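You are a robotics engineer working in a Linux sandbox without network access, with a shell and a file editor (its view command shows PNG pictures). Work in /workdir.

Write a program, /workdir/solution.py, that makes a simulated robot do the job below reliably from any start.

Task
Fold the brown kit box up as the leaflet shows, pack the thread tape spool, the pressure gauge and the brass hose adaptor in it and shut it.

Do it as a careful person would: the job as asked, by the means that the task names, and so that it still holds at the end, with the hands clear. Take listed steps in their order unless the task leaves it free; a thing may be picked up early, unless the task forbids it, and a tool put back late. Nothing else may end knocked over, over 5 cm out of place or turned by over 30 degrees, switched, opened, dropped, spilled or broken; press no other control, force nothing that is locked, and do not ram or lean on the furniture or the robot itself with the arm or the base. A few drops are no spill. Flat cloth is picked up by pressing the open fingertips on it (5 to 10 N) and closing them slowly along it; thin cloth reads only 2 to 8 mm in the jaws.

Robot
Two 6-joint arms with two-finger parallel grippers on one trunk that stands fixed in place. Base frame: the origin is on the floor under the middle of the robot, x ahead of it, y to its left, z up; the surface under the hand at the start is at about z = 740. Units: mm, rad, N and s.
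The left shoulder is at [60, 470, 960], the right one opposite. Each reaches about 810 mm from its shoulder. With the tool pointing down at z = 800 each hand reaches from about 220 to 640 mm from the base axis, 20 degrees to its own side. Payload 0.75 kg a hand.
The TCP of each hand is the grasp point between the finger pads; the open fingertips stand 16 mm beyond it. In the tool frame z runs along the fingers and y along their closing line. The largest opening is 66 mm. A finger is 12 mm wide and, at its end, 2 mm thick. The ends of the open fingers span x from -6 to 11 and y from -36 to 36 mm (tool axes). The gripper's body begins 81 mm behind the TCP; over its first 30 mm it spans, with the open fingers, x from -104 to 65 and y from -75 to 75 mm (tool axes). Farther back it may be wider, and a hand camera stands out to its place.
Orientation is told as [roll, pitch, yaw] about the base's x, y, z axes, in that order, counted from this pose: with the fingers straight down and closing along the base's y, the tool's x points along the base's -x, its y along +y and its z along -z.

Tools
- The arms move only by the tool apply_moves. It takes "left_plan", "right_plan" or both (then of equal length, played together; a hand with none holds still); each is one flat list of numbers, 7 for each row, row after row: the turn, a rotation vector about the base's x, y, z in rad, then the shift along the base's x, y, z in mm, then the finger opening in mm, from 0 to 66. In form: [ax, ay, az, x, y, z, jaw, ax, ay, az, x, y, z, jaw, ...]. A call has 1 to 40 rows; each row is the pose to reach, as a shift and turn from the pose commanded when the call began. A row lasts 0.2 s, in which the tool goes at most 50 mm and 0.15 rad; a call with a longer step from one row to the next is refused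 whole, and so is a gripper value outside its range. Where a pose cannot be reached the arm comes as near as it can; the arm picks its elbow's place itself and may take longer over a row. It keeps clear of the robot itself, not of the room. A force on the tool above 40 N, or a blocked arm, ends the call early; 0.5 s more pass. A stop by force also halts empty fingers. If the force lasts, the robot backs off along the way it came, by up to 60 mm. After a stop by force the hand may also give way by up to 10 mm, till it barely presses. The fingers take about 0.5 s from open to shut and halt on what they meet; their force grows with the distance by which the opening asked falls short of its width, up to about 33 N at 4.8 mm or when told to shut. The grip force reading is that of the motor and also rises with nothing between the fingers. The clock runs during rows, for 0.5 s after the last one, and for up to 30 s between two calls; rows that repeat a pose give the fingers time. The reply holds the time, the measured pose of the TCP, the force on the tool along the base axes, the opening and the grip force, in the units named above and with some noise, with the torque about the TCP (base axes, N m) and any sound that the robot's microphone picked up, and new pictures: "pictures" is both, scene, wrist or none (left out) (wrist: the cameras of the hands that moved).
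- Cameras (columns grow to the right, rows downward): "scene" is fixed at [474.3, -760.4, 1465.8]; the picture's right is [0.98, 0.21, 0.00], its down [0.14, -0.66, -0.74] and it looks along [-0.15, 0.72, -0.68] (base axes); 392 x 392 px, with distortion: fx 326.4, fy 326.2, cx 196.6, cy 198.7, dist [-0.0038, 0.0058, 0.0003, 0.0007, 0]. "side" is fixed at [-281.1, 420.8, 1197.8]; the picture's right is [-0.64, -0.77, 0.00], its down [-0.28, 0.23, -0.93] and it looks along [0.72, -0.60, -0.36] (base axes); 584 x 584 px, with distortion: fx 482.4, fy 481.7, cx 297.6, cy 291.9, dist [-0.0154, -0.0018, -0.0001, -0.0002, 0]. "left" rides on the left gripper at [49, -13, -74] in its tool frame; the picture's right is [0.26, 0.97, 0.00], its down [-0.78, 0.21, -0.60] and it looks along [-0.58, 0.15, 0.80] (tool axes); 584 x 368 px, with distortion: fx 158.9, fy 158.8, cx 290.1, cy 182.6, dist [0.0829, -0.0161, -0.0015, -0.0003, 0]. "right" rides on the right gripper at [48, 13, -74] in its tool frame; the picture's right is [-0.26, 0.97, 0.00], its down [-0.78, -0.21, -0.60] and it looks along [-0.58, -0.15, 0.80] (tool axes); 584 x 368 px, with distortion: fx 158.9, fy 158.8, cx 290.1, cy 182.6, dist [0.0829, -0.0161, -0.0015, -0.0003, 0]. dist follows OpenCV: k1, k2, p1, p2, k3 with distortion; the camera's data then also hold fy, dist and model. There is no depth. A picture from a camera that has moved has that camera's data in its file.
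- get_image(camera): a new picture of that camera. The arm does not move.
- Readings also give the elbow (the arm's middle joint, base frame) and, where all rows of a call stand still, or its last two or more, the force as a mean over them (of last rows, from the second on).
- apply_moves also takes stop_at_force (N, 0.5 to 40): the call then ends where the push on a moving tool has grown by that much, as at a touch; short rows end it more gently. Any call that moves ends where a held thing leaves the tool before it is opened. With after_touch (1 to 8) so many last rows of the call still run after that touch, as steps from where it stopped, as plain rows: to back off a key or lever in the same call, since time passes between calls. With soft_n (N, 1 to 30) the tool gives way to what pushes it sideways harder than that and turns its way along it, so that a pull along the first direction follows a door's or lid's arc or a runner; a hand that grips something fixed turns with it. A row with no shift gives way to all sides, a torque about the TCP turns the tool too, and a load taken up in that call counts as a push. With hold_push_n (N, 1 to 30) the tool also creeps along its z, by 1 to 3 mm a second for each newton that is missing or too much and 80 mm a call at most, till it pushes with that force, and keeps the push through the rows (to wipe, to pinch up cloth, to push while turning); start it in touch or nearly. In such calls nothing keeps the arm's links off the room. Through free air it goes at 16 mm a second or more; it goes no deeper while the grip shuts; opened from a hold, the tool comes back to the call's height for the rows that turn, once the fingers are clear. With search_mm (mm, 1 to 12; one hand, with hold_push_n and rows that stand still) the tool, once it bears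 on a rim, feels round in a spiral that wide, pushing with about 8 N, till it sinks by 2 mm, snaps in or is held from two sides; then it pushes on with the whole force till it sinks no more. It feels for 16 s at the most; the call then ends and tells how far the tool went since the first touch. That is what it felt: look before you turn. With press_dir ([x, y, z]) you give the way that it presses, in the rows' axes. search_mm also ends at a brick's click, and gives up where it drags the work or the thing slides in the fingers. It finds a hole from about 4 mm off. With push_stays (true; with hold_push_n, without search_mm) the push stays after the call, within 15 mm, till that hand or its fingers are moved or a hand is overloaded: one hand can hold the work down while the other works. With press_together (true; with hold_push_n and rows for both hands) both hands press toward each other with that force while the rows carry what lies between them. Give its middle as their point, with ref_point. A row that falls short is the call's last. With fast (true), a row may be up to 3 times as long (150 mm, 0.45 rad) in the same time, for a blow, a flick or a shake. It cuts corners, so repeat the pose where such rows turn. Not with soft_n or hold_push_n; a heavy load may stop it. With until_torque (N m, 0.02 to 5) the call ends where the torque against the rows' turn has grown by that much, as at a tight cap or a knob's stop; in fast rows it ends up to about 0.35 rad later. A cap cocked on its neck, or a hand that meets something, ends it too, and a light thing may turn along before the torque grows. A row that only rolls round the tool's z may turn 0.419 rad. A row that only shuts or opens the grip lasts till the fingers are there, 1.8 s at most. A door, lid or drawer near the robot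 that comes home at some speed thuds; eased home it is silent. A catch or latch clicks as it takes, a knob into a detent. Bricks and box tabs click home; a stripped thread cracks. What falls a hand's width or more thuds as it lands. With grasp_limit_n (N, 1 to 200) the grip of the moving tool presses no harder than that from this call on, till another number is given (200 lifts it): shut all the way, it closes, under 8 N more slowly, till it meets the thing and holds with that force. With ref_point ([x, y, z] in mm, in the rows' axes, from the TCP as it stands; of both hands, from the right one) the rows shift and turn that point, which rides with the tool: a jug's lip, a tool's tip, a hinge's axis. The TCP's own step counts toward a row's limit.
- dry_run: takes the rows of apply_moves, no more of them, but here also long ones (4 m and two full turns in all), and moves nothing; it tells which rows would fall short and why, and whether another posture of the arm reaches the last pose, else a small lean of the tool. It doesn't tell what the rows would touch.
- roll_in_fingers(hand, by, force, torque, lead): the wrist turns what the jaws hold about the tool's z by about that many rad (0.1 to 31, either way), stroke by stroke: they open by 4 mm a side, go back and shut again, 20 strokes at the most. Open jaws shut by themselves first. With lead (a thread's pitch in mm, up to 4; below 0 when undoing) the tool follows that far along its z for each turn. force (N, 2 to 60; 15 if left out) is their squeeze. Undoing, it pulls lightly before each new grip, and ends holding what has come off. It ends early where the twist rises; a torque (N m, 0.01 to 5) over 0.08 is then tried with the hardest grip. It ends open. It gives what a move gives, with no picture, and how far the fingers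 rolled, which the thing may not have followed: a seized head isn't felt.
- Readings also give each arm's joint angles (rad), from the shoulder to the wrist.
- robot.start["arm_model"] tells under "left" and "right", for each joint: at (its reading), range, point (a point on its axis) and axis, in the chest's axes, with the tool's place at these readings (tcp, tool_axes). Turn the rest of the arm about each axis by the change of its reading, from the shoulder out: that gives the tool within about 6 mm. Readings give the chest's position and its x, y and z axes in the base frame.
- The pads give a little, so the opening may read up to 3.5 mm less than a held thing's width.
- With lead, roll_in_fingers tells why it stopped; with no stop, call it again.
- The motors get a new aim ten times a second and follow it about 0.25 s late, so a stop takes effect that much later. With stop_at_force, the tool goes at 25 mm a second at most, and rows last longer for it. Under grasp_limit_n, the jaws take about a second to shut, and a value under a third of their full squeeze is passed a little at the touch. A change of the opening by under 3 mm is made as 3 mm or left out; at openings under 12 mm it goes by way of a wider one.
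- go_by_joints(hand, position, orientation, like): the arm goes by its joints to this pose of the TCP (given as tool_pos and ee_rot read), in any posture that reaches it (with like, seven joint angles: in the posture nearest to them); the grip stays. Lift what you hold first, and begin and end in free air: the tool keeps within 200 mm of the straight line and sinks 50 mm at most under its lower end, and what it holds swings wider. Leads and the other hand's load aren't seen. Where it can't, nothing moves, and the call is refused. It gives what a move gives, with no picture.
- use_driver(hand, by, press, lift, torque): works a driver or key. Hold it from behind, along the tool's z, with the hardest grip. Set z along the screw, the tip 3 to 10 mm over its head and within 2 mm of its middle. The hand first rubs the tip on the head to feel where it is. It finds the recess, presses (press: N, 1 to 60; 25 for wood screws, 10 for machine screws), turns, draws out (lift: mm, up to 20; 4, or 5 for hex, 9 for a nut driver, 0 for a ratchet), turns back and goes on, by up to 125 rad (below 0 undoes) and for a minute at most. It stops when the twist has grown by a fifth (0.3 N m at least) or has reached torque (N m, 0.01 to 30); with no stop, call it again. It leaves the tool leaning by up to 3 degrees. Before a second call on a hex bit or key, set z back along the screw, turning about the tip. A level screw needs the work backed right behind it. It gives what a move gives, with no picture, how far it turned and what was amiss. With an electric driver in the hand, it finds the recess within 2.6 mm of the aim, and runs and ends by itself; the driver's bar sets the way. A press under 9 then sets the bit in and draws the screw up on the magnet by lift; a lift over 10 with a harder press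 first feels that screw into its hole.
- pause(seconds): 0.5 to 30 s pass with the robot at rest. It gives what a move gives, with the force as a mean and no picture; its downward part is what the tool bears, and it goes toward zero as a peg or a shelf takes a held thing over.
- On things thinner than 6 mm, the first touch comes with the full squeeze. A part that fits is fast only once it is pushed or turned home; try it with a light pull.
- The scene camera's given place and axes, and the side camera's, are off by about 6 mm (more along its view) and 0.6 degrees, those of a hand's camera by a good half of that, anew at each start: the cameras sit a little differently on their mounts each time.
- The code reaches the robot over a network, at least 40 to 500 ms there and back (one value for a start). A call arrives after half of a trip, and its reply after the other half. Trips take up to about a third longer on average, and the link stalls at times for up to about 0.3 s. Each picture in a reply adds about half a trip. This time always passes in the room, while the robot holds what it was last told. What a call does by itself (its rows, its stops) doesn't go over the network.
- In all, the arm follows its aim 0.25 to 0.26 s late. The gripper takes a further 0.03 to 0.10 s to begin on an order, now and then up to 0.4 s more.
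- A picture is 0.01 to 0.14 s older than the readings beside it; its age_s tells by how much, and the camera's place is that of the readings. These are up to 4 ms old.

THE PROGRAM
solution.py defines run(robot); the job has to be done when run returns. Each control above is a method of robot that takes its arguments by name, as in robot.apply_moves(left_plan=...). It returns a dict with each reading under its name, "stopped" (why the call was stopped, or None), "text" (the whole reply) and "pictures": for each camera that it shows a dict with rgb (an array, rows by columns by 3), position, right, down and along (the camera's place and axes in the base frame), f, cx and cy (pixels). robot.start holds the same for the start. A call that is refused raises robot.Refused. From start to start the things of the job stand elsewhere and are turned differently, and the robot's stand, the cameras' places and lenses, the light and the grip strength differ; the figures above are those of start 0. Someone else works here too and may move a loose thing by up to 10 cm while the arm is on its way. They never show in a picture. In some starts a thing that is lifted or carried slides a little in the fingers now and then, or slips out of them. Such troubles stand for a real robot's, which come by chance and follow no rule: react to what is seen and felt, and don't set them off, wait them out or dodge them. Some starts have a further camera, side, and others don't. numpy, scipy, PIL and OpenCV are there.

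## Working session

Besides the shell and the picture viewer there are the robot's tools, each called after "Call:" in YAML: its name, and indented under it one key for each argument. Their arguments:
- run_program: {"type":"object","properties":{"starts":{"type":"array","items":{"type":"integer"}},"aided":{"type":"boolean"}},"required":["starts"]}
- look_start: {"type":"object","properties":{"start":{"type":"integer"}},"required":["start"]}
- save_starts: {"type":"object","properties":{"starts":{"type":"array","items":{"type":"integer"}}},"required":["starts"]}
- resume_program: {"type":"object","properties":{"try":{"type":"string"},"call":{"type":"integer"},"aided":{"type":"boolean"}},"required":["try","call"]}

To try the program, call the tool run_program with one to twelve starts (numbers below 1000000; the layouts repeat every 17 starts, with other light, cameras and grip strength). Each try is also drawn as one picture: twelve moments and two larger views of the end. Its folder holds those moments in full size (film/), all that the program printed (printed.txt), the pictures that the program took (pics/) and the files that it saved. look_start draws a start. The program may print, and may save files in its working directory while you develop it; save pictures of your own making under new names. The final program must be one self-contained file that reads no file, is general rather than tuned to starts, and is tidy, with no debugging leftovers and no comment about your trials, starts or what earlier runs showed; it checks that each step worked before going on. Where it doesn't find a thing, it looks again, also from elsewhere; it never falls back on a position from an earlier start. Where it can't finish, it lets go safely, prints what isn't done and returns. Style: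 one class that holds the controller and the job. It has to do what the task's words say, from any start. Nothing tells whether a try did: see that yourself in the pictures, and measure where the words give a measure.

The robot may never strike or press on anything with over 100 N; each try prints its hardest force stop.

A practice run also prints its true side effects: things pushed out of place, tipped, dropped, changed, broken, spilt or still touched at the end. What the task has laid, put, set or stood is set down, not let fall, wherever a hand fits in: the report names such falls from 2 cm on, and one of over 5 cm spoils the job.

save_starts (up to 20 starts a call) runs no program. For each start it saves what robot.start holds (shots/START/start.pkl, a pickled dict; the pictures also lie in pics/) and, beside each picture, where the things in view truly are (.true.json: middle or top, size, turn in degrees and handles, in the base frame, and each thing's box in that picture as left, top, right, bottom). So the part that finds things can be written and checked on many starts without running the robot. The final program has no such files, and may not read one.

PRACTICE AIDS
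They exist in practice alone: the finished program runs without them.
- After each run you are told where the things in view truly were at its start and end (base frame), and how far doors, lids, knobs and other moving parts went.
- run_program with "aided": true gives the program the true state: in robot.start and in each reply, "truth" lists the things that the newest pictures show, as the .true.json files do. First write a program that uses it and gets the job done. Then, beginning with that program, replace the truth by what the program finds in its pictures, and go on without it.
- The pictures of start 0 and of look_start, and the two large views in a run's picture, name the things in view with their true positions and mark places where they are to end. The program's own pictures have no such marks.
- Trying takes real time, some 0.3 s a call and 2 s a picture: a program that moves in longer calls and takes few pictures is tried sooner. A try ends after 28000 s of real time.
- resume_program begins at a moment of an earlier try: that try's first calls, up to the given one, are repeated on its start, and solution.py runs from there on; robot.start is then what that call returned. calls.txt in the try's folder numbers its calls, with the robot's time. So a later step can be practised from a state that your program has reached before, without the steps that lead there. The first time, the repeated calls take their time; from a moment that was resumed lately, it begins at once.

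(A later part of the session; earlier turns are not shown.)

```bash
cd /workdir; cat part_head.py part_motion.py
```

```text
"""Fold the kit box, pack the spool, the gauge and the adaptor in it and shut it.

Lengths are in mm, angles of the card in degrees, everything else in radians.
The box frame lies in the middle of the base: x along its long side, y toward the lid.
"""
import re
from collections import Counter, namedtuple

import cv2
import numpy as np
from scipy.sparse import coo_matrix
from scipy.sparse.csgraph import dijkstra
from scipy.spatial import ConvexHull
from scipy.spatial.transform import Rotation

HANDS = ('left', 'right')
OTHER = {'left': 'right', 'right': 'left'}
X, Y, Z = np.eye(3)
TABLE = 740.0
SLAB = 35.0                                  # the table top's thickness: its edge has the colour of the mat
PLATE = (200.0, 876.0)                       # the robot's own plate reaches to this x and z
PUSH_JAW = 30.0                              # the opening when one pad pushes a panel
LIFT_PUSHES = (14.0, 17.0, 19.0)             # how hard it pushes at a panel's edge to lift it by friction, try by try
BRACE = 0.6                                  # the share of a push that the holding hand takes up
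HALF = 1.4                                   # half the thickness of the card

# The arms: links, limits, joint friction (as lag) and joint stiffness (N mm / rad).
UPPER, FORE, HAND = np.array([59.5, 0, 300.0]), 300.0, 199.7
Q_LOW = np.array([-3.05, -1.81, 0.04, -3.05, 0.15, -3.05])
Q_HIGH = np.array([3.05, 1.22, 3.10, 3.05, 2.19, 3.05])
PLAY = np.array([3.9, 11.8, 8.0, 2.7, 2.6, 5.5]) / 1000
STIFF = np.array([75, 265, 200, 55, 200, 15]) * 1000.0
DOWN = np.diag([-1.0, 1.0, -1.0])            # the tool pointing straight down
TIP = np.array([4.3, 0, 15.7])               # from the TCP to the middle of the fingertips

# The gripper as balls (x, y, z, radius) about TIP; those of a finger move with the jaw.
FINGER_BALLS = np.array([[0, 1, -5, 6], [-1, 4, -16, 9], [-2, 8, -32, 14], [-3, 13, -52, 20], [-4, 17, -76, 25]])
BODY_BALLS = np.array([[-4, -56, -110, 26], [-4, -20, -110, 28], [-4, 20, -110, 28], [-4, 56, -110, 26],
                       [44, -10, -94, 21], [44, 10, -94, 21], [-85, 0, -135, 38], [-45, 0, -140, 32],
                       [-4, 0, -150, 36], [-4, 0, -185, 38], [-4, 0, -218, 46]])
# Corners of one finger about TIP, y from its pad: at its end and 30 mm up.
FINGER_END = np.array([[4.9, 0, 0.4], [4.9, 2, 0.4], [-4.9, 2, -0.4], [-4.9, 0, -0.4]])
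FINGER_UP = np.array([[10.7, 0, -30], [10.7, 14.5, -30], [-15.6, 14.5, -30], [-15.6, 0, -30]])


def mirrored(half):
    return half + [(-x, y) for x, y in half[::-1]]


# The blank: name -> parent, a point of the crease, the way the panel lies from it, outline.
PANELS = {
    'base': (None, (0, 0), (0, 1), mirrored([(81.5, -66.6), (81.5, 66.6)])),
    'front': ('base', (0, -66.6), (0, -1), mirrored([(81.5, -117.5), (81.5, -66.6)])),
    'top': ('front', (0, -117.5), (0, -1), mirrored([(79.5, -124.4), (79.5, -117.5)])),
    'inner': ('top', (0, -124.4), (0, -1), mirrored([(77, -171.9), (79.3, -124.4)])),
    'back': ('base', (0, 66.6), (0, 1), mirrored([(80.3, 66.6), (80.3, 117.7)])),
    'lid': ('back', (0, 117.7), (0, 1), mirrored([(77.5, 117.7), (77.5, 240.6)])),
    'flap': ('lid', (0, 240.6), (0, 1), mirrored([(72.3, 240.6), (60.5, 282.6)])),
}
for end, sign in (('+', 1), ('-', -1)):
    for name, parent, crease, way, corners in (
            ('side', 'base', (81.5, 0), (1, 0), [(81.5, -63.3), (132.9, -63.3), (132.9, 63.3), (81.5, 63.3)]),
            ('front ear', 'side' + end, (0, -63.3), (0, -1),
             [(83.1, -121.4), (121, -121.4), (130.9, -101.4), (130.9, -63.3), (83.1, -63.3)]),
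            ('back ear', 'side' + end, (0, 63.3), (0, 1),
             [(83.1, 63.3), (130.9, 63.3), (130.9, 101.4), (121, 121.4), (83.1, 121.4)]),
            ('wing', 'lid', (77.3, 0), (1, 0),
             [(77.3, 122.5), (94.7, 130.8), (109.8, 150.7), (120.1, 171.2), (120.1, 216.8), (77.3, 233.5)])):
        PANELS[name + end] = (parent, (sign * crease[0], crease[1]), (sign * way[0], way[1]),
                              [(sign * x, y) for x, y in corners][::sign])
NAMES = list(PANELS)
HINGES = NAMES[1:]
LID = ('lid', 'flap', 'wing+', 'wing-')

# The panels that are raised by their edge and pressed over: where they are lifted and where pushed on,
# the spots (x, y, dislike) at which the other hand may hold the card down, the angle to press them to,
# the crease's force at the edge, the extra force at the end and the seconds that it is kept up,
# and the angle that they spring back to and the least that will do.
Overfold = namedtuple('Overfold', 'edge further spots most crease pry dwell rest least')
OVERFOLDS = {'flap': Overfold((0, 282.6), (0, 282.6), [(x, y, ((y - 195) / 30) ** 2 + (x / 15) ** 2)
                                                       for x in (-20, 0, 20) for y in (150, 170, 190)], 108, 4.8, 0, 0, 57, 45)}
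for end, sign in (('+', 1), ('-', -1)):
    OVERFOLDS['side' + end] = Overfold((sign * 132.9, 25), (sign * 132.9, -20), [
        (-sign * x, y, ((y - 30) / 45) ** 2) for x in (20, 40, 58) for y in (15, 40, 55, 80)], 155, 3.8, 8, 8, 93, 87.5)
    OVERFOLDS['wing' + end] = Overfold((sign * 120.1, 190), (sign * 120.1, 200), [
        (-sign * x, y, ((y - 180) / 40) ** 2 + (x / 60) ** 2) for x in (10, 25, 40) for y in (140, 160, 180, 205, 225)], 158, 3.6, 0, 8, 96, 89)
EAR_SPOTS = [(x, y, .3 * (abs(y) > 60)) for x in (-40, 0, 40) for y in (-150, -95, -30, 30, 95, 150, 200)]
BASE_SPOTS = [(x, y, (x / 60) ** 2 + ((y - 20) / 50) ** 2) for x in (-30, 0, 30) for y in (-5, 20, 45)]
FRONT_SPOTS = [(x, y, (x / 40) ** 2 + ((y - 5) / 22) ** 2) for x in (-25, 0, 25) for y in (5, 16, 27)]

# How the front wall's and the lid's creases may be found to stand after a try, first as they should.
FRONT_STATES = [{'front': front, 'top': top, 'inner': inner} for top, inner, fronts in (
    (80, 99, [89]), (58, 45, (42, 50, 58)), (45, 12, (42, 50)), (18, 0, range(8, 60, 8)), (0, 0, range(0, 50, 8))) for front in fronts]
LID_STATES = ((88, 94), (88, 81), (88, 70), (88, 56), (88, 42), (54, 54), (51, 42), (50, 28), (50, 12), (36, 3), (24, 1), (13, 1))

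MAT = np.array([85.0, 125.0, 100.0])         # the colour of the table's mat, to which pictures are balanced
# The leaflet's board: half its width, its height, and how far it leans back from its foot.
LEAFLET = (210.0, 265.0, 135.0)
# The parts: radius, height, width in the jaws, and what speaks for or against them on their top: stuff, radius, weight.
PARTS = {
    'adaptor': (20.0, 22.0, 36.0, (('polish', 13.5, .7), ('white', 4, -.7), ('white', 25, -1.5), ('red', 23, -1.5))),
    'spool': (27.0, 18.0, 54.0, (('red', 23.5, .7),)),
    'gauge': (21.5, 21.0, 43.0, (('white', 6, .35), ('white', 14, .35), ('dark', 5, -.5), ('white', 26, -1.2), ('red', 24.5, -.6))),
}
# Where they go in the box (x, y, the stem's yaw), and along which yaw the jaws close there.
BERTHS = {'adaptor': ((8, 30, 0), 0), 'spool': ((-38, -3, 0), np.pi / 2), 'gauge': ((42, -10, np.pi), np.pi / 2)}
STEM = 37.0                                  # how far the gauge's stem reaches from the middle of its dial

# What is estimated from the pictures: the errors of arms and cameras, and the box.
SLOT, SPREAD = {}, []
for key, spread in (
        *[(hand, [.02, .015, .02, .05, .04, .045] + [2] * 3 + [1.5] * 3 + [.005] * 3) for hand in HANDS],
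        *[(hand + ' here', [1.1] * 3 + [.005] * 3) for hand in HANDS],
        *[(camera, [6] * 3 + [.011] * 3) for camera in ('scene', 'side')],
        ('box', [20, 20, .1]), ('folds', [.01] * len(HINGES))):
    SLOT[key] = slice(len(SPREAD), len(SPREAD) + len(spread))
    SPREAD += spread
SPREAD = np.array(SPREAD, float)


def turn(vector):
    return Rotation.from_rotvec(vector).as_matrix()


def turn_of(matrix):
    return Rotation.from_matrix(matrix).as_rotvec()


def about(axis, angle):
    """Rotation matrices about the y (1) or z (2) axis, for any array of angles."""
    angle = np.asarray(angle, float)
    a, b = (axis + 1) % 3, (axis + 2) % 3
    out = np.zeros(angle.shape + (3, 3))
    out[..., axis, axis] = 1
    out[..., a, a] = out[..., b, b] = np.cos(angle)
    out[..., b, a] = np.sin(angle)
    out[..., a, b] = -np.sin(angle)
    return out


def unit(v):
    return v / (np.linalg.norm(v, axis=-1, keepdims=True) + 1e-12)


def apply(matrix, v):
    return (matrix @ np.asarray(v, float)[..., None])[..., 0]


def wrap(angle):
    return (angle + np.pi) % (2 * np.pi) - np.pi


def leaning(toward, tilt, roll=0):
    """The tool tilted so that it points down and toward an azimuth, rolled first (degrees)."""
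    a = np.radians(toward)
    return turn(np.radians(tilt) * np.array([np.sin(a), -np.cos(a), 0])) @ about(2, np.radians(roll)) @ DOWN


def project(view, points):
    """Pixels of points in a view; points behind the lens land far outside the picture."""
    p = (points - view['eye']) @ view['axes']
    depth = np.maximum(p[..., 2], 1e-3)
    x, y = p[..., 0] / depth, p[..., 1] / depth
    k1, k2, p1, p2, _ = view['dist']
    r2 = np.minimum(x * x + y * y, 6)
    gain = 1 + k1 * r2 + k2 * r2 * r2
    u = (x * gain + 2 * p1 * x * y + p2 * (r2 + 2 * x * x)) * view['f'] + view['cx']
    v = (y * gain + p1 * (r2 + 2 * y * y) + 2 * p2 * x * y) * view['fy'] + view['cy']
    return np.where(((p[..., 2] < 1) | (r2 > 5))[..., None], -1e3, np.stack([u, v], -1))


def sample(image, pixels):
    pixels = np.asarray(pixels, np.float32)
    return cv2.remap(image, pixels[..., 0], pixels[..., 1], cv2.INTER_LINEAR)


def colours(image):
    """Which pixels of a balanced picture show which stuff."""
    r, g, b = np.moveaxis(image, -1, 0)
    warm, yellow = (r - g) / (r + g + 8), (g - b) / (g + b + 8)
    brass = ((warm > -.025) & (yellow - warm > np.where(g > 205, .07, .13)) & (yellow > .06) & (r > 60)
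             | (warm > .04) & (yellow - warm > .17) & (r > 26))
    return {'mat': (warm < -.08) & (yellow > .02) & (g > 28),
            'card': (warm > .02) & (yellow > .07) & (abs(yellow - warm - .02) < .1) & (r > 42),
            'brass': brass,
            'polish': brass | (g > 165) & (abs(warm + .015) < .055),
            'dark': (r < 85) & (g < 85),
            'red': ((warm - yellow > .14) | (warm > .06) & (yellow < .03)) & (r > 80),
            'white': (b > 135) & (abs(warm) < .06) & (yellow < .06)}


def grid(*ticks):
    """All combinations of the values in some lists, one to a row."""
    return np.stack(np.meshgrid(*ticks, indexing='ij'), -1).reshape(-1, len(ticks)).astype(float)


def ring(radius, height, count=12):
    return about(2, np.arange(count) * 2 * np.pi / count) @ [radius, 0, height]


def evenly(corners, count):
    """Points at even steps along the lines through some corners."""
    along = np.cumsum(np.linalg.norm(np.diff(corners, axis=0, prepend=corners[:1]), axis=1))
    return np.stack([np.interp(np.linspace(0, along[-1], count), along, column) for column in corners.T], 1)


def placed(points, places):
    """Points of a thing as they lie in the room when it stands on the table at places (x, y, yaw)."""
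    places = np.asarray(places, float)
    return points @ np.swapaxes(about(2, places[..., 2]), -1, -2) + (places * [1, 1, 0] + TABLE * Z)[..., None, :]


def best_place(score, middle, span, step, rounds=3):
    """Search a grid of places (x, y, yaw) for the highest score, then finer ones around it."""
    span, step = np.array(span, float), np.array(step, float)
    for _ in range(rounds):
        places = middle + grid(*[np.arange(-round(a / b), round(a / b) + 1) * b for a, b in zip(span, step)])
        scores = np.concatenate([score(some) for some in np.array_split(places, len(places) // 2000 + 1)])
        middle, span, step = places[scores.argmax()], np.minimum(span, step * 4 / 3), step / 3
    return middle, scores.max()


def peak(values, index):
    """The offset from an index to the top of the parabola through its neighbours, row by row."""
    rows = np.arange(len(index))
    a, b, c = (values[rows, index + k] for k in (-1, 0, 1))
    return np.clip((a - c) / np.minimum(2 * (a - 2 * b + c), -1e-6), -1, 1)


# The ways to hold the tool that the planner picks from, in the box frame: (toward, tilt, roll).
STANCES = np.array([(toward, tilt, roll) for tilt in (0, 10, 20, 30, 40, 50)
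                    for toward in (range(0, 360, 30) if tilt else [0]) for roll in range(0, 360, 30)], float)
STANCE_AXES = np.array([leaning(*stance) for stance in STANCES])

# The ways in which a hand might do a step: for each, the tool's axes and the fingertips at some
# poses, and how much it is disliked. Touching says that the fingers are meant to meet the card;
# push is the force that the hand exerts at the first pose; at so many last poses it works alone;
# the panels that it takes along are not in its way; and stages are folds that the card goes through.
Track = namedtuple('Track', 'axes tips jaw dislike touching push alone takes stages', defaults=[np.zeros(3), 0, (), ()])


def track(axes, tips, jaw, dislike, touching=True):
    tips = np.broadcast_to(tips, (len(axes),) + np.shape(tips)[-2:])
    axes = np.broadcast_to(axes if axes.ndim == 4 else axes[:, None], tips.shape + (3,))
    return Track(axes, tips, jaw, dislike + np.zeros(len(axes)), touching)


def carried(ways, start, goal):
    """A track as it goes along with a thing from one place (x, y, yaw) to another, or to many."""
    goal = np.asarray(goal)[..., None, None, :]
    swing = about(2, goal[..., 2] - start[2])
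    return ways._replace(axes=swing @ ways.axes, tips=apply(swing, ways.tips - start * [1, 1, 0]) + goal * [1, 1, 0],
                         push=swing[..., 0, 0, :, :] @ ways.push)


def in_company(ways):
    """A track without the poses at which the other hand has left."""
    count = ways.tips.shape[-2] - ways.alone
    return ways._replace(axes=ways.axes[..., :count, :, :], tips=ways.tips[..., :count, :], alone=0)


def hand_balls(axes, tip, jaw):
    """The centres and radii of balls that fill a gripper, the fingers first, for any array of poses."""
    finger = FINGER_BALLS + np.array([0, jaw / 2, 0, 0])
    own = np.r_[finger, finger * [1, -1, 1, 1], BODY_BALLS]
    return tip[..., None, :] + own[:, :3] @ np.swapaxes(axes, -1, -2), own[:, 3]


def likeness(q, postures):
    """How much like some postures an arm stands, for any array of joint angles."""
    return sum((np.exp(-np.linalg.norm((q - other) * [2, 2, 2, 1.5, 1.5, .7], axis=-1)) for other in postures), np.zeros(q.shape[:-1]))


def balls_at(points, radius):
    points = np.reshape(points, (-1, 3))
    return np.c_[points, np.full(len(points), radius)]


class KitBoxJob:
    """The controller of both arms, what they see, and the job."""

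    def __init__(self, robot):
        self.robot = robot
        self.reading = dict(robot.start)
        self.fixed = [c for c in ('scene', 'side') if c in robot.start['pictures']]
        chest = np.array(robot.start['chest position'])
        self.shoulder = {h: chest + robot.start['arm_model'][h]['point'][1] for h in HANDS}
        self.state, self.doubt = np.zeros(len(SPREAD)), np.diag(SPREAD ** 2)
        self.state[SLOT['box']] = 420, 100, 0
        self.mount, self.looked_from, self.balance = {}, {}, {}
        self.aim = {h: self.joints(h) for h in HANDS}
        self.command = {h: (DOWN, self.read_pose(h)[1]) for h in HANDS}
        self.jaw = {h: float(np.clip(self.reading[h + '_opening'], 0, 66)) for h in HANDS}
        self.load = {h: np.zeros(3) for h in HANDS}
        self.drift = {h: np.zeros(6) for h in HANDS}
        self.lag = {h: np.r_[0, 0, -9, np.zeros(3), 0, -.005, -.004, 0, 0, 0, -.015, 0, PLAY] for h in HANDS}
        self.lag_doubt = {h: np.diag(np.r_[[3.0] * 3, [.002] * 3, [.008] * 6, .015, .015, PLAY * .25] ** 2)
                          for h in HANDS}
        self.obstacles, self.clutter, self.edges = np.zeros((0, 3)), np.zeros((0, 3)), np.array([[0, 0, -1e3]])
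        self.parts, self.packed, self.stuck, self.packers = {}, {}, set(), []
        self.holder, self.carrier, self.heard, self.arm_gap = None, None, '', 6
        self.tries, self.done, self.mishaps = Counter(), [], {h: [] for h in HANDS}

    # ---- the arms -------------------------------------------------------------------------

    def arm_pose(self, hand, q):
        """Tool axes, TCP, elbow and wrist at joint angles q, as the robot reckons them."""
        waist = about(2, q[..., 0])
        elbow = self.shoulder[hand] + waist @ about(1, q[..., 1]) @ UPPER
        forearm = waist @ about(1, q[..., 1] + q[..., 2])
        wrist = elbow + forearm[..., 2] * FORE
        axes = forearm @ about(2, q[..., 3]) @ about(1, q[..., 4]) @ about(2, q[..., 5])
        return axes, wrist + axes[..., 2] * HAND, elbow, wrist

    def arm_joints(self, hand, axes, tcp):
        """The inverse of arm_pose, elbow up; a pose too far away puts the elbow past its limit."""
        w = tcp - axes[..., 2] * HAND - self.shoulder[hand]
        far, upper, bend = np.linalg.norm(w, axis=-1), np.linalg.norm(UPPER), np.arctan2(UPPER[0], UPPER[2])
        q0 = np.arctan2(w[..., 1], w[..., 0])
        inner = np.arccos(np.clip((far ** 2 - upper ** 2 - FORE ** 2) / (2 * upper * FORE), -1, 1))
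        q1 = (np.arctan2(np.hypot(w[..., 0], w[..., 1]), w[..., 2]) - bend
              - np.arctan2(FORE * np.sin(inner), upper + FORE * np.cos(inner)))
        q2 = inner + bend - np.maximum(far - upper - FORE + 1, 0)
        m = np.swapaxes(about(2, q0) @ about(1, q1 + q2), -1, -2) @ axes
        return np.stack([q0, q1, q2, np.arctan2(m[..., 1, 2], m[..., 0, 2]), np.arccos(np.clip(m[..., 2, 2], -1, 1)),
                         np.arctan2(m[..., 2, 1], -m[..., 2, 0])], -1)

    def jacobian(self, hand, q):
        axes, tcp, elbow, wrist = self.arm_pose(hand, q)
        waist = about(2, q[..., 0])
        forearm = waist @ about(1, q[..., 1] + q[..., 2])
        spin = np.stack([waist[..., 2], waist[..., 1], waist[..., 1], forearm[..., 2],
                         (forearm @ about(2, q[..., 3]))[..., 1], axes[..., 2]], -2)
        levers = np.stack([tcp - self.shoulder[hand]] * 2 + [tcp - elbow] + [tcp - wrist] * 3, -2)
        return np.swapaxes(np.concatenate([np.cross(spin, levers), spin], -1), -1, -2)

    def read_pose(self, hand):
        axes = Rotation.from_euler('xyz', self.reading[hand + '_ee_rot']).as_matrix() @ DOWN
        return axes, np.array(self.reading[hand + '_tool_pos'], float)

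    def joints(self, hand):
        return self.arm_joints(hand, *self.read_pose(hand))

    def pose(self, hand, q=None, state=None):
        """Where the hand truly is (tool axes, fingertips) when its joints read q."""
        state = self.state if state is None else state
        error, here = state[SLOT[hand]], state[SLOT[hand + ' here']]
        axes, tcp = self.arm_pose(hand, (self.joints(hand) if q is None else q) + error[:6])[:2]
        return axes @ turn(error[12:] + here[3:]), tcp + axes @ (TIP + error[9:12]) + error[6:9] + here[:3]

    def shortfall(self, hand):
        """How far the fingertips are from where they are meant to be."""
        return self.pose(hand)[1] - self.pose(hand, self.aim[hand])[1]

    def joints_for(self, hand, axes, tip):
        """The inverse of pose."""
        error, here = self.state[SLOT[hand]], self.state[SLOT[hand + ' here']]
        axes = axes @ turn(error[12:] + here[3:]).T
        return self.arm_joints(hand, axes, tip - axes @ (TIP + error[9:12]) - error[6:9] - here[:3]) - error[:6]

    def lag_terms(self, hand, q, drift):
        """How the command has to lead the tool, per coefficient: offset, sag and friction."""
        J = self.jacobian(hand, q)
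        _, _, elbow, wrist = self.arm_pose(hand, q)
        lever = [np.hypot(*(wrist - self.shoulder[hand])[:2]) / 500, np.hypot(*(wrist - elbow)[:2]) / 300]
        return np.hstack([np.eye(6), J, J[:, 1:3] * lever, J * drift]), J

    def rows_along(self, hand, stops, step=25.0):
        """Rows (joints, jaw, force) on straight lines through stops: (axes, tip, jaw, force), None to keep."""
        now = (*self.pose(hand, self.aim[hand]), self.jaw[hand], self.load[hand])
        rows = []
        for stop in stops:
            to = tuple(a if b is None else b for a, b in zip(now, (*stop, None, None, None, None)))
            swing = turn_of(to[0] @ now[0].T)
            count = max(1, np.linalg.norm(to[1] - now[1]) / step, np.linalg.norm(swing) / min(.11, step / 90),
                        np.linalg.norm(to[3] - now[3]) / 3)
            for t in np.linspace(0, 1, int(np.ceil(count)) + 1)[1:]:
                tip, jaw, force = (a + (b - a) * t for a, b in zip(now[1:], to[1:]))
                rows.append((self.joints_for(hand, turn(swing * t) @ now[0], tip), jaw, force))
            now = to
        return rows

    def commands(self, hand, rows):
        """The poses to command so that a hand follows some rows, each with the state that it leaves."""
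        last, drift, (axes, tcp), plan = self.aim[hand], self.drift[hand], self.command[hand], []
        for q, jaw, force in rows:
            if (q < Q_LOW).any() or (q > Q_HIGH).any():
                raise RuntimeError(f'the {hand} arm cannot reach a pose')
            drift, last = np.clip(drift + (q - last) / .002, -1, 1), q
            terms, J = self.lag_terms(hand, q, drift)
            lead = terms @ self.lag[hand] + J @ (J[:3].T @ force / STIFF)
            want = self.arm_pose(hand, q)
            swing, shift = turn_of(turn(lead[3:]) @ want[0] @ axes.T), want[1] + lead[:3] - tcp
            axes = turn(swing * min(1, .148 / (np.linalg.norm(swing) + 1e-9))) @ axes
            tcp = tcp + shift * min(1, 49 / (np.linalg.norm(shift) + 1e-9))
            plan.append((axes, tcp, jaw, q, drift, force))
        return plan

    def play(self, rows, rest=1, free=True, carrying=False, pictures=None, **options):
        """Run rows for one hand or both; free says that they end touching nothing.

        Card that slips from between the fingers stops the robot too; then the rest of the rows is run.
        """
        count = max(len(own) for own in rows.values()) + rest
        rows = {hand: own + own[-1:] * (count - len(own)) for hand, own in rows.items()}
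        plans = {hand: self.commands(hand, own) for hand, own in rows.items()}
        for first in range(0, count, 40):
            call = dict(options, pictures=pictures) if pictures and first + 40 >= count else dict(options)
            for hand, plan in plans.items():
                axes0, tcp0 = self.command[hand]
                call[hand + '_plan'] = [float(v) for axes, tcp, jaw, *_ in plan[first:first + 40]
                                        for v in (*turn_of(axes @ axes0.T), *(tcp - tcp0), np.clip(jaw, 0, 66))]
            reply = self.take_in(self.robot.apply_moves(**call))
            trouble = reply['stopped'] or ''.join(re.findall(r'out of reach.*', reply['text']))
            row = re.search(r'row (\d+)', trouble)
            done = min(count, first + (int(row[1]) - 1 if row else 40))
            for hand, plan in plans.items():
                if done:
                    axes, tcp, self.jaw[hand], self.aim[hand], self.drift[hand], self.load[hand] = plan[done - 1]
                    self.command[hand] = (axes, tcp)
                if trouble:
                    self.lose_track(hand, bool(reply['stopped']))
            if 'left the tool' in trouble and not carrying:
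                return self.play({hand: own[min(done, count - 1):] for hand, own in rows.items()}, 1, free, False, pictures, **options)
            if trouble:
                self.arm_gap += 8 * ('other arm' in trouble)
                for hand in rows:
                    self.mishaps[hand] += [rows[hand][-1][0]] * (hand in trouble or len(rows) == 1) * ('left the tool' not in trouble)
                raise RuntimeError(f'a move ended early ({trouble})')
        for hand in plans:
            if free and hand != self.holder:
                self.learn_lag(hand)

    def take_in(self, reply):
        self.reading.update(reply)
        self.heard += ''.join(line for line in reply['text'].splitlines() if line.startswith('heard'))
        return reply

    def lose_track(self, hand, backed_off):
        """After a call that ended early the command is known only roughly; a stop makes the hand rest where it is."""
        if backed_off:
            self.aim[hand], self.command[hand] = self.joints(hand), self.read_pose(hand)
            self.drift[hand], self.load[hand] = np.zeros(6), np.zeros(3)
            self.lag[hand][:6] -= self.lag_terms(hand, self.aim[hand], self.drift[hand])[0] @ self.lag[hand]
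        self.lag_doubt[hand][:6, :6] += np.diag([8.0] * 3 + [.02] * 3) ** 2

    def learn_lag(self, hand):
        terms, J = self.lag_terms(hand, self.aim[hand], self.drift[hand])
        miss = J @ (self.aim[hand] - self.joints(hand))
        doubt = self.lag_doubt[hand]
        doubt[:6, :6] += np.diag([.4] * 3 + [.0005] * 3) ** 2
        expected = terms @ doubt @ terms.T + np.diag([.9] * 3 + [.004] * 3) ** 2
        surprise = miss @ np.linalg.solve(expected, miss)
        gain = doubt @ terms.T @ np.linalg.inv(expected * max(1, surprise / 25))
        self.lag[hand] += gain @ miss
        doubt -= gain @ terms @ doubt

    def move(self, hand, stops, step=25.0, **how):
        """Move one hand; a hand that holds the box down leans against the push."""
        rows = {hand: self.rows_along(hand, stops, step)}
        other = OTHER[hand]
        if other == self.holder and not how.get('free', True):
            rows[other] = [(self.aim[other], self.jaw[other], np.r_[-BRACE * force[:2], self.load[other][2]])
                           for _, _, force in rows[hand]]
        self.play(rows, **how)

    def wait(self, seconds):
        self.take_in(self.robot.pause(seconds=seconds))
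```

```bash
cd /workdir; cat part_plan.py
```

```text
    # ---- keeping clear --------------------------------------------------------------------

    def balls(self, hand, axes, tip, jaw):
        """The centres and radii of balls that fill hand and forearm, for any array of poses."""
        centres, radii = hand_balls(axes, tip, jaw)
        elbow, wrist = (p[..., None, :] for p in self.arm_pose(hand, self.joints_for(hand, axes, tip))[2:])
        return np.concatenate([centres, wrist + (elbow - wrist) * np.array([[.2], [.4], [.65]])], -2), np.r_[radii, 42, 42, 36]

    def body(self, hand):
        """The balls of a hand where it now is, as rows of x, y, z, radius."""
        centres, radii = self.balls(hand, *self.pose(hand), self.jaw[hand])
        return np.c_[centres, radii]

    def swept(self, hand, ways, index):
        """The balls of a hand at all poses of one way of a track."""
        centres, radii = self.balls(hand, ways.axes[index], ways.tips[index], ways.jaw)
        return np.c_[centres.reshape(-1, 3), np.tile(radii, len(centres))]

    def strained(self, hand, ways, index):
        """The balls of a hand where it is commanded to be while it pushes: the soft joints have to lead."""
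        q = self.joints_for(hand, ways.axes[index, 0], ways.tips[index, 0])
        return self.balls(hand, *self.pose(hand, q + ways.push @ self.jacobian(hand, q)[..., :3, :] / STIFF), ways.jaw)

    def part_balls(self, name):
        radius, height = PARTS[name][:2]
        points = ring(radius - 9, height - 10, 8)
        if name == 'gauge':
            points = np.r_[points, ring(STEM - 9, height - 10, 1 if np.isfinite(self.parts[name][2]) else 12)]
        return balls_at(placed(points, np.nan_to_num(self.parts[name])), 10)

    def scenery(self, without=(), folds=None):
        """Balls on what stands up from the table: the box's panels, the parts and the leaflet."""
        points, _, _, owner = self.rim(self.frames(folds), 14)
        kept = (points[:, 2] > TABLE + 8) & ~np.isin(np.array(NAMES)[owner], list(without))
        return np.vstack([balls_at(points[kept], 2), balls_at(self.obstacles[:0 if 'leaflet' in without else None], 10),
                          *[self.part_balls(name) for name in self.parts if name not in without]])

    @staticmethod
    def gap(centres, radii, others):
        if not len(others):
            return np.full(centres.shape[:-2], 1e3)
        centres = (centres - others[0, :3]).astype(np.float32)
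        spots = (others[:, :3] - others[0, :3]).astype(np.float32)
        square = (centres ** 2).sum(-1)[..., None] + (spots ** 2).sum(1) - 2 * centres @ spots.T
        return ((np.sqrt(np.maximum(square, 0)) - others[:, 3].astype(np.float32)).min(-1) - radii).min(-1)

    @staticmethod
    def for_fingers(ways, scenery):
        """A track in which the ways are disliked that bring a finger near the scenery."""
        x, y, z = np.moveaxis((scenery[:, :3] - ways.tips[..., None, :]) @ ways.axes, -1, 0)
        y, up = abs(y) - ways.jaw / 2, np.clip(-z, 0, 100)
        gap = (np.max([y - 2 - .42 * up, -y - 3, x - 5 - .2 * up, -x - 5 - .36 * up, z], 0) - scenery[:, 3]).min((1, 2), initial=1e3)
        return ways._replace(dislike=np.where(gap < -3, np.inf, ways.dislike + (np.maximum(12 - gap, 0) / 7) ** 2))

    def room(self, centres, radii, arms, scenery, touching=False):
        """The least gap to the table, the robot's plate, another arm and the scenery, which the fingers may be touching."""
        palm = 2 * len(FINGER_BALLS)
        first = palm if touching else 0
        plate = np.hypot(np.maximum(centres[..., 0] - PLATE[0], 0), np.maximum(centres[..., 2] - PLATE[1], 0)) - radii
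        return np.min([(centres[..., palm:, 2] - radii[palm:]).min(-1) - TABLE, plate.min(-1),
                       self.gap(centres, radii, arms) - self.arm_gap,
                       self.gap(centres[..., first:, :], radii[first:], scenery) + 6 * touching], 0)

    def effort(self, hand, ways):
        """What each way of a track costs the arm's joints; infinite where it can't be followed."""
        q = self.joints_for(hand, ways.axes, ways.tips)
        margin = np.minimum(q - Q_LOW - [0, 0, .48, 0, 0, 0], Q_HIGH - q).min(-2) / [1, .35, .8, 1, .9, 1.3]
        wrist = ways.tips - ways.axes[..., 2] * 218
        able = ((margin.min(-1) > .13) & (abs(np.diff(q, axis=-2, prepend=q[..., :1, :])).max((-1, -2)) < 1.5)
                & ((wrist[..., 0] > PLATE[0] + 40) | (wrist[..., 2] > PLATE[1] + 40)).all(-1))
        cost = ((np.maximum(.5 - margin, 0) ** 2).sum(-1) * 20 + .15 * abs(q[..., 0, :] - self.aim[hand]).max(-1)
                + 4 * likeness(q, self.mishaps[hand]).max(-1))
        return np.where(able, cost + ways.dislike, np.inf)

    def choose(self, hand, ways, scenery, arms=(), limit=np.inf):
        """The cost and the index of the best way of a track; None for the index if none costs less than the limit."""
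        off_table = ((ways.tips[..., 2] < TABLE + 8) & (self.inside_table(ways.tips) < 20)).any(1) & ways.push.any()
        effort = np.where(off_table, np.inf, self.effort(hand, ways))
        order, best = effort.argsort()[:600], (limit, None)
        for some in np.array_split(order, len(order) // 20 + 1):
            if effort[some[0]] >= best[0]:
                break
            centres, radii = self.balls(hand, ways.axes[some], ways.tips[some], ways.jaw)
            near = np.concatenate([centres[:, :centres.shape[1] - ways.alone], self.strained(hand, ways, some)[0][:, None]], 1)
            room = np.minimum(self.room(centres, radii, (), scenery, ways.touching).min(1),
                              self.gap(near, radii, arms).min(1) - self.arm_gap)
            cost = np.where(room < 3, np.inf, effort[some] + (np.maximum(25 - room, 0) / 15) ** 2)
            if cost.min() < best[0]:
                best = cost.min(), int(some[cost.argmin()])
        return best

    def choose_hand(self, ways, scenery, hands=HANDS, limit=np.inf):
        """The cost, the hand and the index of the best way of a track for either hand."""
        best = limit, None, None
        for hand in hands:
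            cost, index = self.choose(hand, ways, scenery, (), best[0])
            if index is not None:
                best = cost, hand, index
        return best

    def plan_team(self, work, helper, hands=HANDS, limit=np.inf):
        """The cost, the working hand and the ways (its own, the other hand's) to do two tracks side by side."""
        scenery, best = self.scenery([*PARTS, *work.takes]), (limit, None, None, None)
        if helper is None:
            return (*self.choose_hand(work, scenery, hands, limit), None)
        for hand in hands:
            team = ((hand, work), (OTHER[hand], helper))
            least = [self.choose(*member, scenery, (), best[0])[0] for member in team]
            for first, tries in ((0, 4), (1, 2)):
                leader, ways = team[first]
                for _ in range(tries):
                    cost, index = self.choose(leader, ways, scenery, (), best[0])
                    if cost + least[1 - first] >= best[0]:
                        break
                    arms = np.r_[self.swept(leader, in_company(ways), index), np.c_[self.strained(leader, ways, index)]]
                    extra, other = self.choose(*team[1 - first], scenery, arms, best[0] - cost)
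                    if other is not None:
                        best = (cost + extra, hand, *((index, other) if first == 0 else (other, index)))
                    ways = ways._replace(dislike=np.where(np.arange(len(ways.dislike)) == index, np.inf, ways.dislike))
        return best

    def footprint(self, places):
        """Points on the outlines of the box's panels when it stands at some places."""
        axes, origin = self.box()
        return placed((self.rim(self.frames(), 22)[0] - origin) @ axes + HALF * Z, places)

    def awkward(self, places):
        """What it costs to have the box at some places, given the table's edges, the robot and the leaflet."""
        points = self.footprint(places)
        base = self.inside_table(placed(np.c_[PANELS['base'][3], np.zeros(4)], places)).min(1)
        overhang = np.maximum(-self.inside_table(points), 0).max(1)
        under = np.maximum(np.where(points[..., 2] > TABLE + 10, PLATE[0] + 25, PLATE[0] - 50) - points[..., 0], 0).max(1)
        gap = self.gap(points, 0, balls_at(self.obstacles[self.obstacles[:, 2] < TABLE + 30], 0))
        return (overhang / 50) ** 2 + (under / 30) ** 2 + (np.maximum(20 - base, 0) / 12) ** 2 + (np.maximum(45 - gap, 0) / 12) ** 2

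    def unhandy(self, places):
        """What it costs, once it is time to pack, that the lid lies between the box and the parts."""
        ways = [unit(self.parts[name][:2] - places[:, :2]) for name in self.parts if name not in self.packed]
        behind = sum(np.maximum((way * about(2, places[:, 2])[:, :2, 1]).sum(1), 0) ** 2 for way in ways)
        return 2.5 * behind * (min(self.folds()['wing+'], self.folds()['wing-']) > 80 and not self.packed) + np.zeros(len(places))

    def bother(self, name):
        """What it costs to have a part in the way."""
        return 0 if name in self.packed else 30 if name in self.stuck else 1

    def in_the_way(self, zone):
        """The parts on the table that touch some balls."""
        return [name for name in self.parts
                if name not in self.packed and self.gap(self.part_balls(name)[:, :3], 10, zone) < 0]

    def zone(self, team, places=()):
        """Balls on the room that some hands (hand, track, index) need, and the box at some places."""
        return np.vstack([balls_at(self.footprint(np.reshape(places, (-1, 3))), 22),
                          *[self.swept(*member) + [0, 0, 0, 14] for member in team if member[2] is not None]])

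    def holding(self, spots, work=None):
        """The ways to press the card down with the shut fingers at one of some spots (x, y, dislike), as help for a track."""
        against, stages = (np.zeros(3), ()) if work is None else (work.push, work.stages)
        usable = STANCES[:, 2] % 60 == 0
        pairs = grid(range(len(spots)), np.flatnonzero(usable)).astype(int)
        spots = np.array(spots, float)[pairs[:, 0]]
        tips = placed(spots * [1, 1, 0], self.place())[:, None] + np.array([[3], [62]]) * Z
        axes, card = self.box()[0] @ STANCE_AXES[pairs[:, 1]], self.scenery([*PARTS, 'leaflet']) + [0, 0, 0, 3]
        centres, radii = hand_balls(axes, tips[:, 0], 0)
        palm = 2 * len(FINGER_BALLS)
        room = np.minimum(self.gap(centres[:, palm:], radii[palm:], card), (centres[..., 2] - radii)[:, palm:].min(1) - TABLE)
        for folds in stages:
            room = np.minimum(room, self.gap(centres, radii, self.scenery({*NAMES, *PARTS, 'leaflet'} - set(folds), folds)) + 4)
        dislike = spots[:, 2] + (STANCES[pairs[:, 1], 1] / 60) ** 2 + np.where(room < 9, np.inf, (np.maximum(22 - room, 0) / 9) ** 2)
        return self.for_fingers(track(axes, tips, 0, dislike)._replace(push=-BRACE * against - 18 * Z), card)

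    def handles(self):
        """The ways to take hold of the box: by a side that stands, else by pressing on the flat card."""
        options = [(end, y, lean, flip) for end in '+-' if 70 < self.folds()['side' + end] < 110
                   for y in (-25, -5, 20) for lean in range(-45, 46, 15) for flip in (1, -1)]
        if not options:
            return self.holding([(0, 20, 0), (0, -35, .2), (0, 175, 1)])
        frames, axes, tips = self.frames(), [], []
        for end, y, lean, flip in options:
            sign, (panel, origin) = int(end + '1'), frames['side' + end][:2]
            axes.append(panel @ about(2, np.radians(lean)) @ np.c_[Y * flip * -sign, Z * flip, -sign * X])
            tips.append(origin + panel @ [sign * 117.5, y, 0] + np.array([[0], [50]]) * Z)
        ways = track(np.array(axes), tips, 34, np.array([(lean / 70) ** 2 for _, _, lean, _ in options]))
        return self.for_fingers(ways, self.scenery(('side+', 'side-')))

    def grasps(self, name, place, yaws, leans=(0,)):
        """The ways to have a part that stands at a place between the jaws: down at it, and above it."""
        radius, height = PARTS[name][:2]
        yaw, lean = grid(yaws, np.radians(leans)).T
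        axes = about(2, place[2] + yaw - np.pi / 2) @ about(1, lean) @ DOWN
        boxed = self.in_box(place)
        tips = (np.r_[place[:2], TABLE + height / 2 + 2 * HALF * boxed]
                + axes[:, :, 2] * ((height / 2 - 4 - 5 * abs(np.sin(lean))) / np.cos(lean))[:, None])
        return track(axes, tips[:, None] + np.array([[0], [70]]) * Z, min(66, 2 * radius + 26 - 18 * boxed),
                     (lean / np.where(lean < 0, .35, .5)) ** 2)

    def in_box(self, place):
        return bool((abs(self.in_frame(place)[:2]) < (80, 62)).all())

    def plan_shift(self, handles, start, goal, limit=np.inf):
        """The cost, the hand, the track and its index for taking the box from place to place by one of its handles."""
        steps = [carried(handles, self.place(), place) for place in np.linspace(start, goal, 3)]
        ways = handles._replace(axes=np.concatenate([s.axes for s in steps], 1), tips=np.concatenate([s.tips for s in steps], 1))
        cost, hand, index = self.choose_hand(ways, balls_at(self.obstacles, 10), HANDS, limit)
        return cost, hand, ways, index

    def box_map(self, handles):
        """A grid of places for the box, what it costs to get to and to be at each, and the place before it on the way."""
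        start = self.place()
        ticks = [s + 31 * np.arange(min(0, (low - s) // 31), max(0, (high - s) // 31) + 1)
                 for s, low, high in zip(start, (335, -240), (585, 320))]
        ticks.append(start[2] + np.arange(24 if handles.jaw else 1) * np.pi / 12)
        places, shape = grid(*ticks), [len(t) for t in ticks]
        awkward, points = self.awkward(places), self.footprint(places)
        few = self.some_ways(handles, 40)
        grip = np.min([self.effort(hand, carried(few, start, places)).min(1) for hand in HANDS], 0)
        crowd = sum(self.bother(name) * (self.gap(points, 22, balls_at(np.r_[place[:2], TABLE], PARTS[name][0])) < 0)
                    for name, place in self.parts.items())
        toll = 1 + 2 * awkward + np.minimum(grip, 50) / 4 + crowd
        cells, links = grid(*map(range, shape)).astype(int), []
        for step in grid(*[(-1, 0, 1)] * 3).astype(int):
            near = np.flatnonzero(((cells + step >= 0) & (cells + step < shape))[:, :2].all(1))
            far = np.ravel_multi_index((cells[near] + step).T, shape, 'wrap')
            links.append((np.linalg.norm(step * [.1, .1, .15]) * (toll[near] + toll[far]) / 2, near, far))
        lengths, near, far = np.concatenate(links, 1)
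        graph = coo_matrix((lengths, (near.astype(int), far.astype(int))), shape=(len(places),) * 2)
        way, before = dijkstra(graph, indices=abs(places - start).sum(1).argmin(), return_predecessors=True)
        return places, way + (way > 0) + awkward + self.unhandy(places), before

    @staticmethod
    def some_ways(ways, count, usable=True):
        """A sample of the ways of a track, at their first pose only."""
        order = np.random.default_rng(0).permutation(np.flatnonzero(np.isfinite(ways.dislike) & usable))[:count]
        return track(ways.axes[order, :1], ways.tips[order, :1], ways.jaw, ways.dislike[order])

    def team_costs(self, work, helper, hands, places):
        """A quick guess at what two tracks side by side cost with the box at each of many places."""
        def clash(others):
            centres, radii = hand_balls(others.axes[:, 0], others.tips[:, 0], others.jaw)
            gaps = np.array([self.gap(centres[:, 9:], radii[9:], np.c_[c[:, 9:].reshape(-1, 3), np.tile(radii[9:], len(c))])
                             for c in hand_balls(*in_company(work)[:3])[0]])
            return np.where(gaps < self.arm_gap + 3, np.inf, (np.maximum(40 - gaps, 0) / 25) ** 2)

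        if helper is not None:
            helper = self.some_ways(helper, 1500)
            helper = self.some_ways(helper, 300, np.isfinite(clash(helper)).mean(0) > .2)
            clashes = clash(helper)
        costs = np.full(len(places), np.inf)
        for hand in hands:
            own = self.effort(hand, carried(work, self.place(), places))
            able = own.min(1) < 12
            if helper is not None and able.any():
                other = self.effort(OTHER[hand], carried(helper, self.place(), places[able]))
                own[able] += np.array([(other + row).min(1, initial=np.inf) for row in clashes]).T * .8
            costs[able] = np.minimum(costs[able], own[able].min(1))
        return costs

    def legs(self, handles, path):
        """Split a path of places into straight moves that one hand each can make: (start, goal, hand, track, index)."""
        out = []
        while len(path) > 1:
            for i in range(len(path) - 1, 0, -1):
                if self.awkward(np.linspace(path[0], path[i], 9)).max() < self.awkward(path[:i + 1]).max() + .5:
                    _, *mover = self.plan_shift(handles, path[0], path[i], 7 if i > 1 else np.inf)
                    if mover[0]:
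                        break
            else:
                return []
            out.append((path[0], path[i], *mover))
            path = path[i:]
        return out

    def better_place(self, work, helper, hands, limit):
        """Where the box should go for a step, if that and the way there cost less than a limit.

        Gives the cost, the places to move it to one after the other, and the room that all this needs.
        """
        start, handles = self.place(), self.handles()
        places, cost, before = self.box_map(handles)
        bound = np.full(len(places), np.inf)
        near = (cost < min(limit, 40)) & (before >= 0)
        if near.any():
            bound[near] = cost[near] + self.team_costs(work, helper, hands, places[near])
        best = limit, [], None
        for count, i in enumerate(bound.argsort()):
            if bound[i] >= best[0] or count > (25 if best[1] else 250):
                break
            there = [ways and carried(ways, start, places[i]) for ways in (work, helper)]
            self.state[SLOT['box']] = places[i]
            total, hand, *indices = self.plan_team(*there, hands, best[0] - cost[i])
            self.state[SLOT['box']] = start
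            if hand:
                path = [i]
                while before[path[0]] >= 0:
                    path.insert(0, before[path[0]])
                legs = self.legs(handles, np.c_[places[path, :2], np.unwrap(places[path, 2])])
                if legs:
                    zone = self.zone([*zip((hand, OTHER[hand]), there, indices), *[leg[2:] for leg in legs]],
                                     [np.linspace(*leg[:2], 12) for leg in legs])
                    total += cost[i] + .5 * (len(legs) - 1) + .7 * sum(map(self.bother, self.in_the_way(zone)))
                    if total < best[0]:
                        best = total, [leg[1] for leg in legs], zone
        self.note('place', start, best[:2], count)
        return best

    def joint_line(self, hand, a, b):
        """Rows on the straight line between two postures."""
        tools, tcps = self.arm_pose(hand, np.linspace(a, b, 9))[:2]
        swings = np.linalg.norm(turn_of(tools[1:] @ np.swapaxes(tools[:-1], 1, 2)), axis=1)
        count = 8 * max(np.linalg.norm(np.diff(tcps, axis=0), axis=1).max() / 36, swings.max() / .125)
        return np.linspace(a, b, int(count) + 2)[1:]

    def route(self, hand, axes, tip, jaw):
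        """Rows that lead through free air to a pose, over and around what is in the way; None if there are none."""
        arms, scenery = self.body(OTHER[hand]), self.scenery()

        def room(q):
            tools, tips = self.pose(hand, q)
            return np.minimum(self.room(*self.balls(hand, tools, tips, jaw), arms, scenery), tips[:, 2] - TABLE - 10), tips

        ends = [self.pose(hand, self.aim[hand]), (axes, tip)]
        shifts = [Z * 40, Z * 90, Z * 160, *(about(2, np.arange(6) * np.pi / 3) @ [90, 0, 70])]
        poses = ends + [self.parking(hand)] + [(a, p + s) for a, p in ends for s in shifts + [a[:, 2] * -60]]
        stops = np.array([self.joints_for(hand, *pose) for pose in poses])
        able = ((stops > Q_LOW) & (stops < Q_HIGH)).all(1)
        if not able[1]:
            return None
        able[0] = True
        stops = stops[able]
        at_ends, places = room(stops[:2])
        cost, lines = np.linalg.norm(stops - stops[:, None], axis=2) * 5 + 1, {}
        while True:
            before, legs, node = dijkstra(cost, indices=0, return_predecessors=True)[1], [], 1
            while node > 0:
                legs.insert(0, (before[node], node))
                node = before[node]
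            if node < 0:
                return None
            if all(leg in lines for leg in legs):
                return np.concatenate([lines[leg] for leg in legs])
            for leg in set(legs) - set(lines):
                lines[leg] = self.joint_line(hand, *stops[list(leg)])
                gaps, tips = room(lines[leg])
                wanted = np.minimum(22, (at_ends - 2 + .25 * np.linalg.norm(tips[:, None] - places, axis=2)).min(1))
                short = (wanted - gaps).clip(0).max()
                blocked = (gaps < np.minimum(wanted, 6) - 4).any()
                cost[leg] = np.inf if blocked else len(lines[leg]) + 1 + short ** 2 / 4

    def travel(self, hand, axes, tip, jaw, **how):
        rows = self.route(hand, axes, tip, max(jaw, self.jaw[hand]))
        if rows is None:
            raise RuntimeError(f'no free way for the {hand} hand')
        self.play({hand: [(q, jaw, np.zeros(3)) for q in rows]}, **how)

    @staticmethod
    def parking(hand):
        side = 1 if hand == 'left' else -1
        return leaning(-45 * side, 10, -45 * side), np.array([320.0, 350 * side, TABLE + 210])

    def viewpoints(self, hand, keys, ranges, sight, known):
        """Poses from which a hand's camera sees some points, best along a line of sight and unlike known postures."""
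        eye = self.mount[hand][1]
        axes = np.tile(STANCE_AXES, (len(ranges), 1, 1))
        far = np.repeat(ranges, len(STANCE_AXES))
        tips = keys.mean(0) - apply(axes, eye + unit(np.array([-.1, 0, 1])) * far[:, None])
        rays = (keys - (tips + axes @ eye)[:, None]) @ axes
        seen = (abs(rays[..., 0] / rays[..., 2] + .11) < .31) & (abs(rays[..., 1] / rays[..., 2]) < 1.2)
        dislike = (5 * (1 - seen.mean(1)) + far / 200 + 8 * (1 - axes[:, :, 2] @ sight)
                   + 4 * likeness(self.joints_for(hand, axes, tips), known))
        return track(axes, tips[:, None], 0, np.where(tips[:, 2] > TABLE + 70, dislike, np.inf), False)
```

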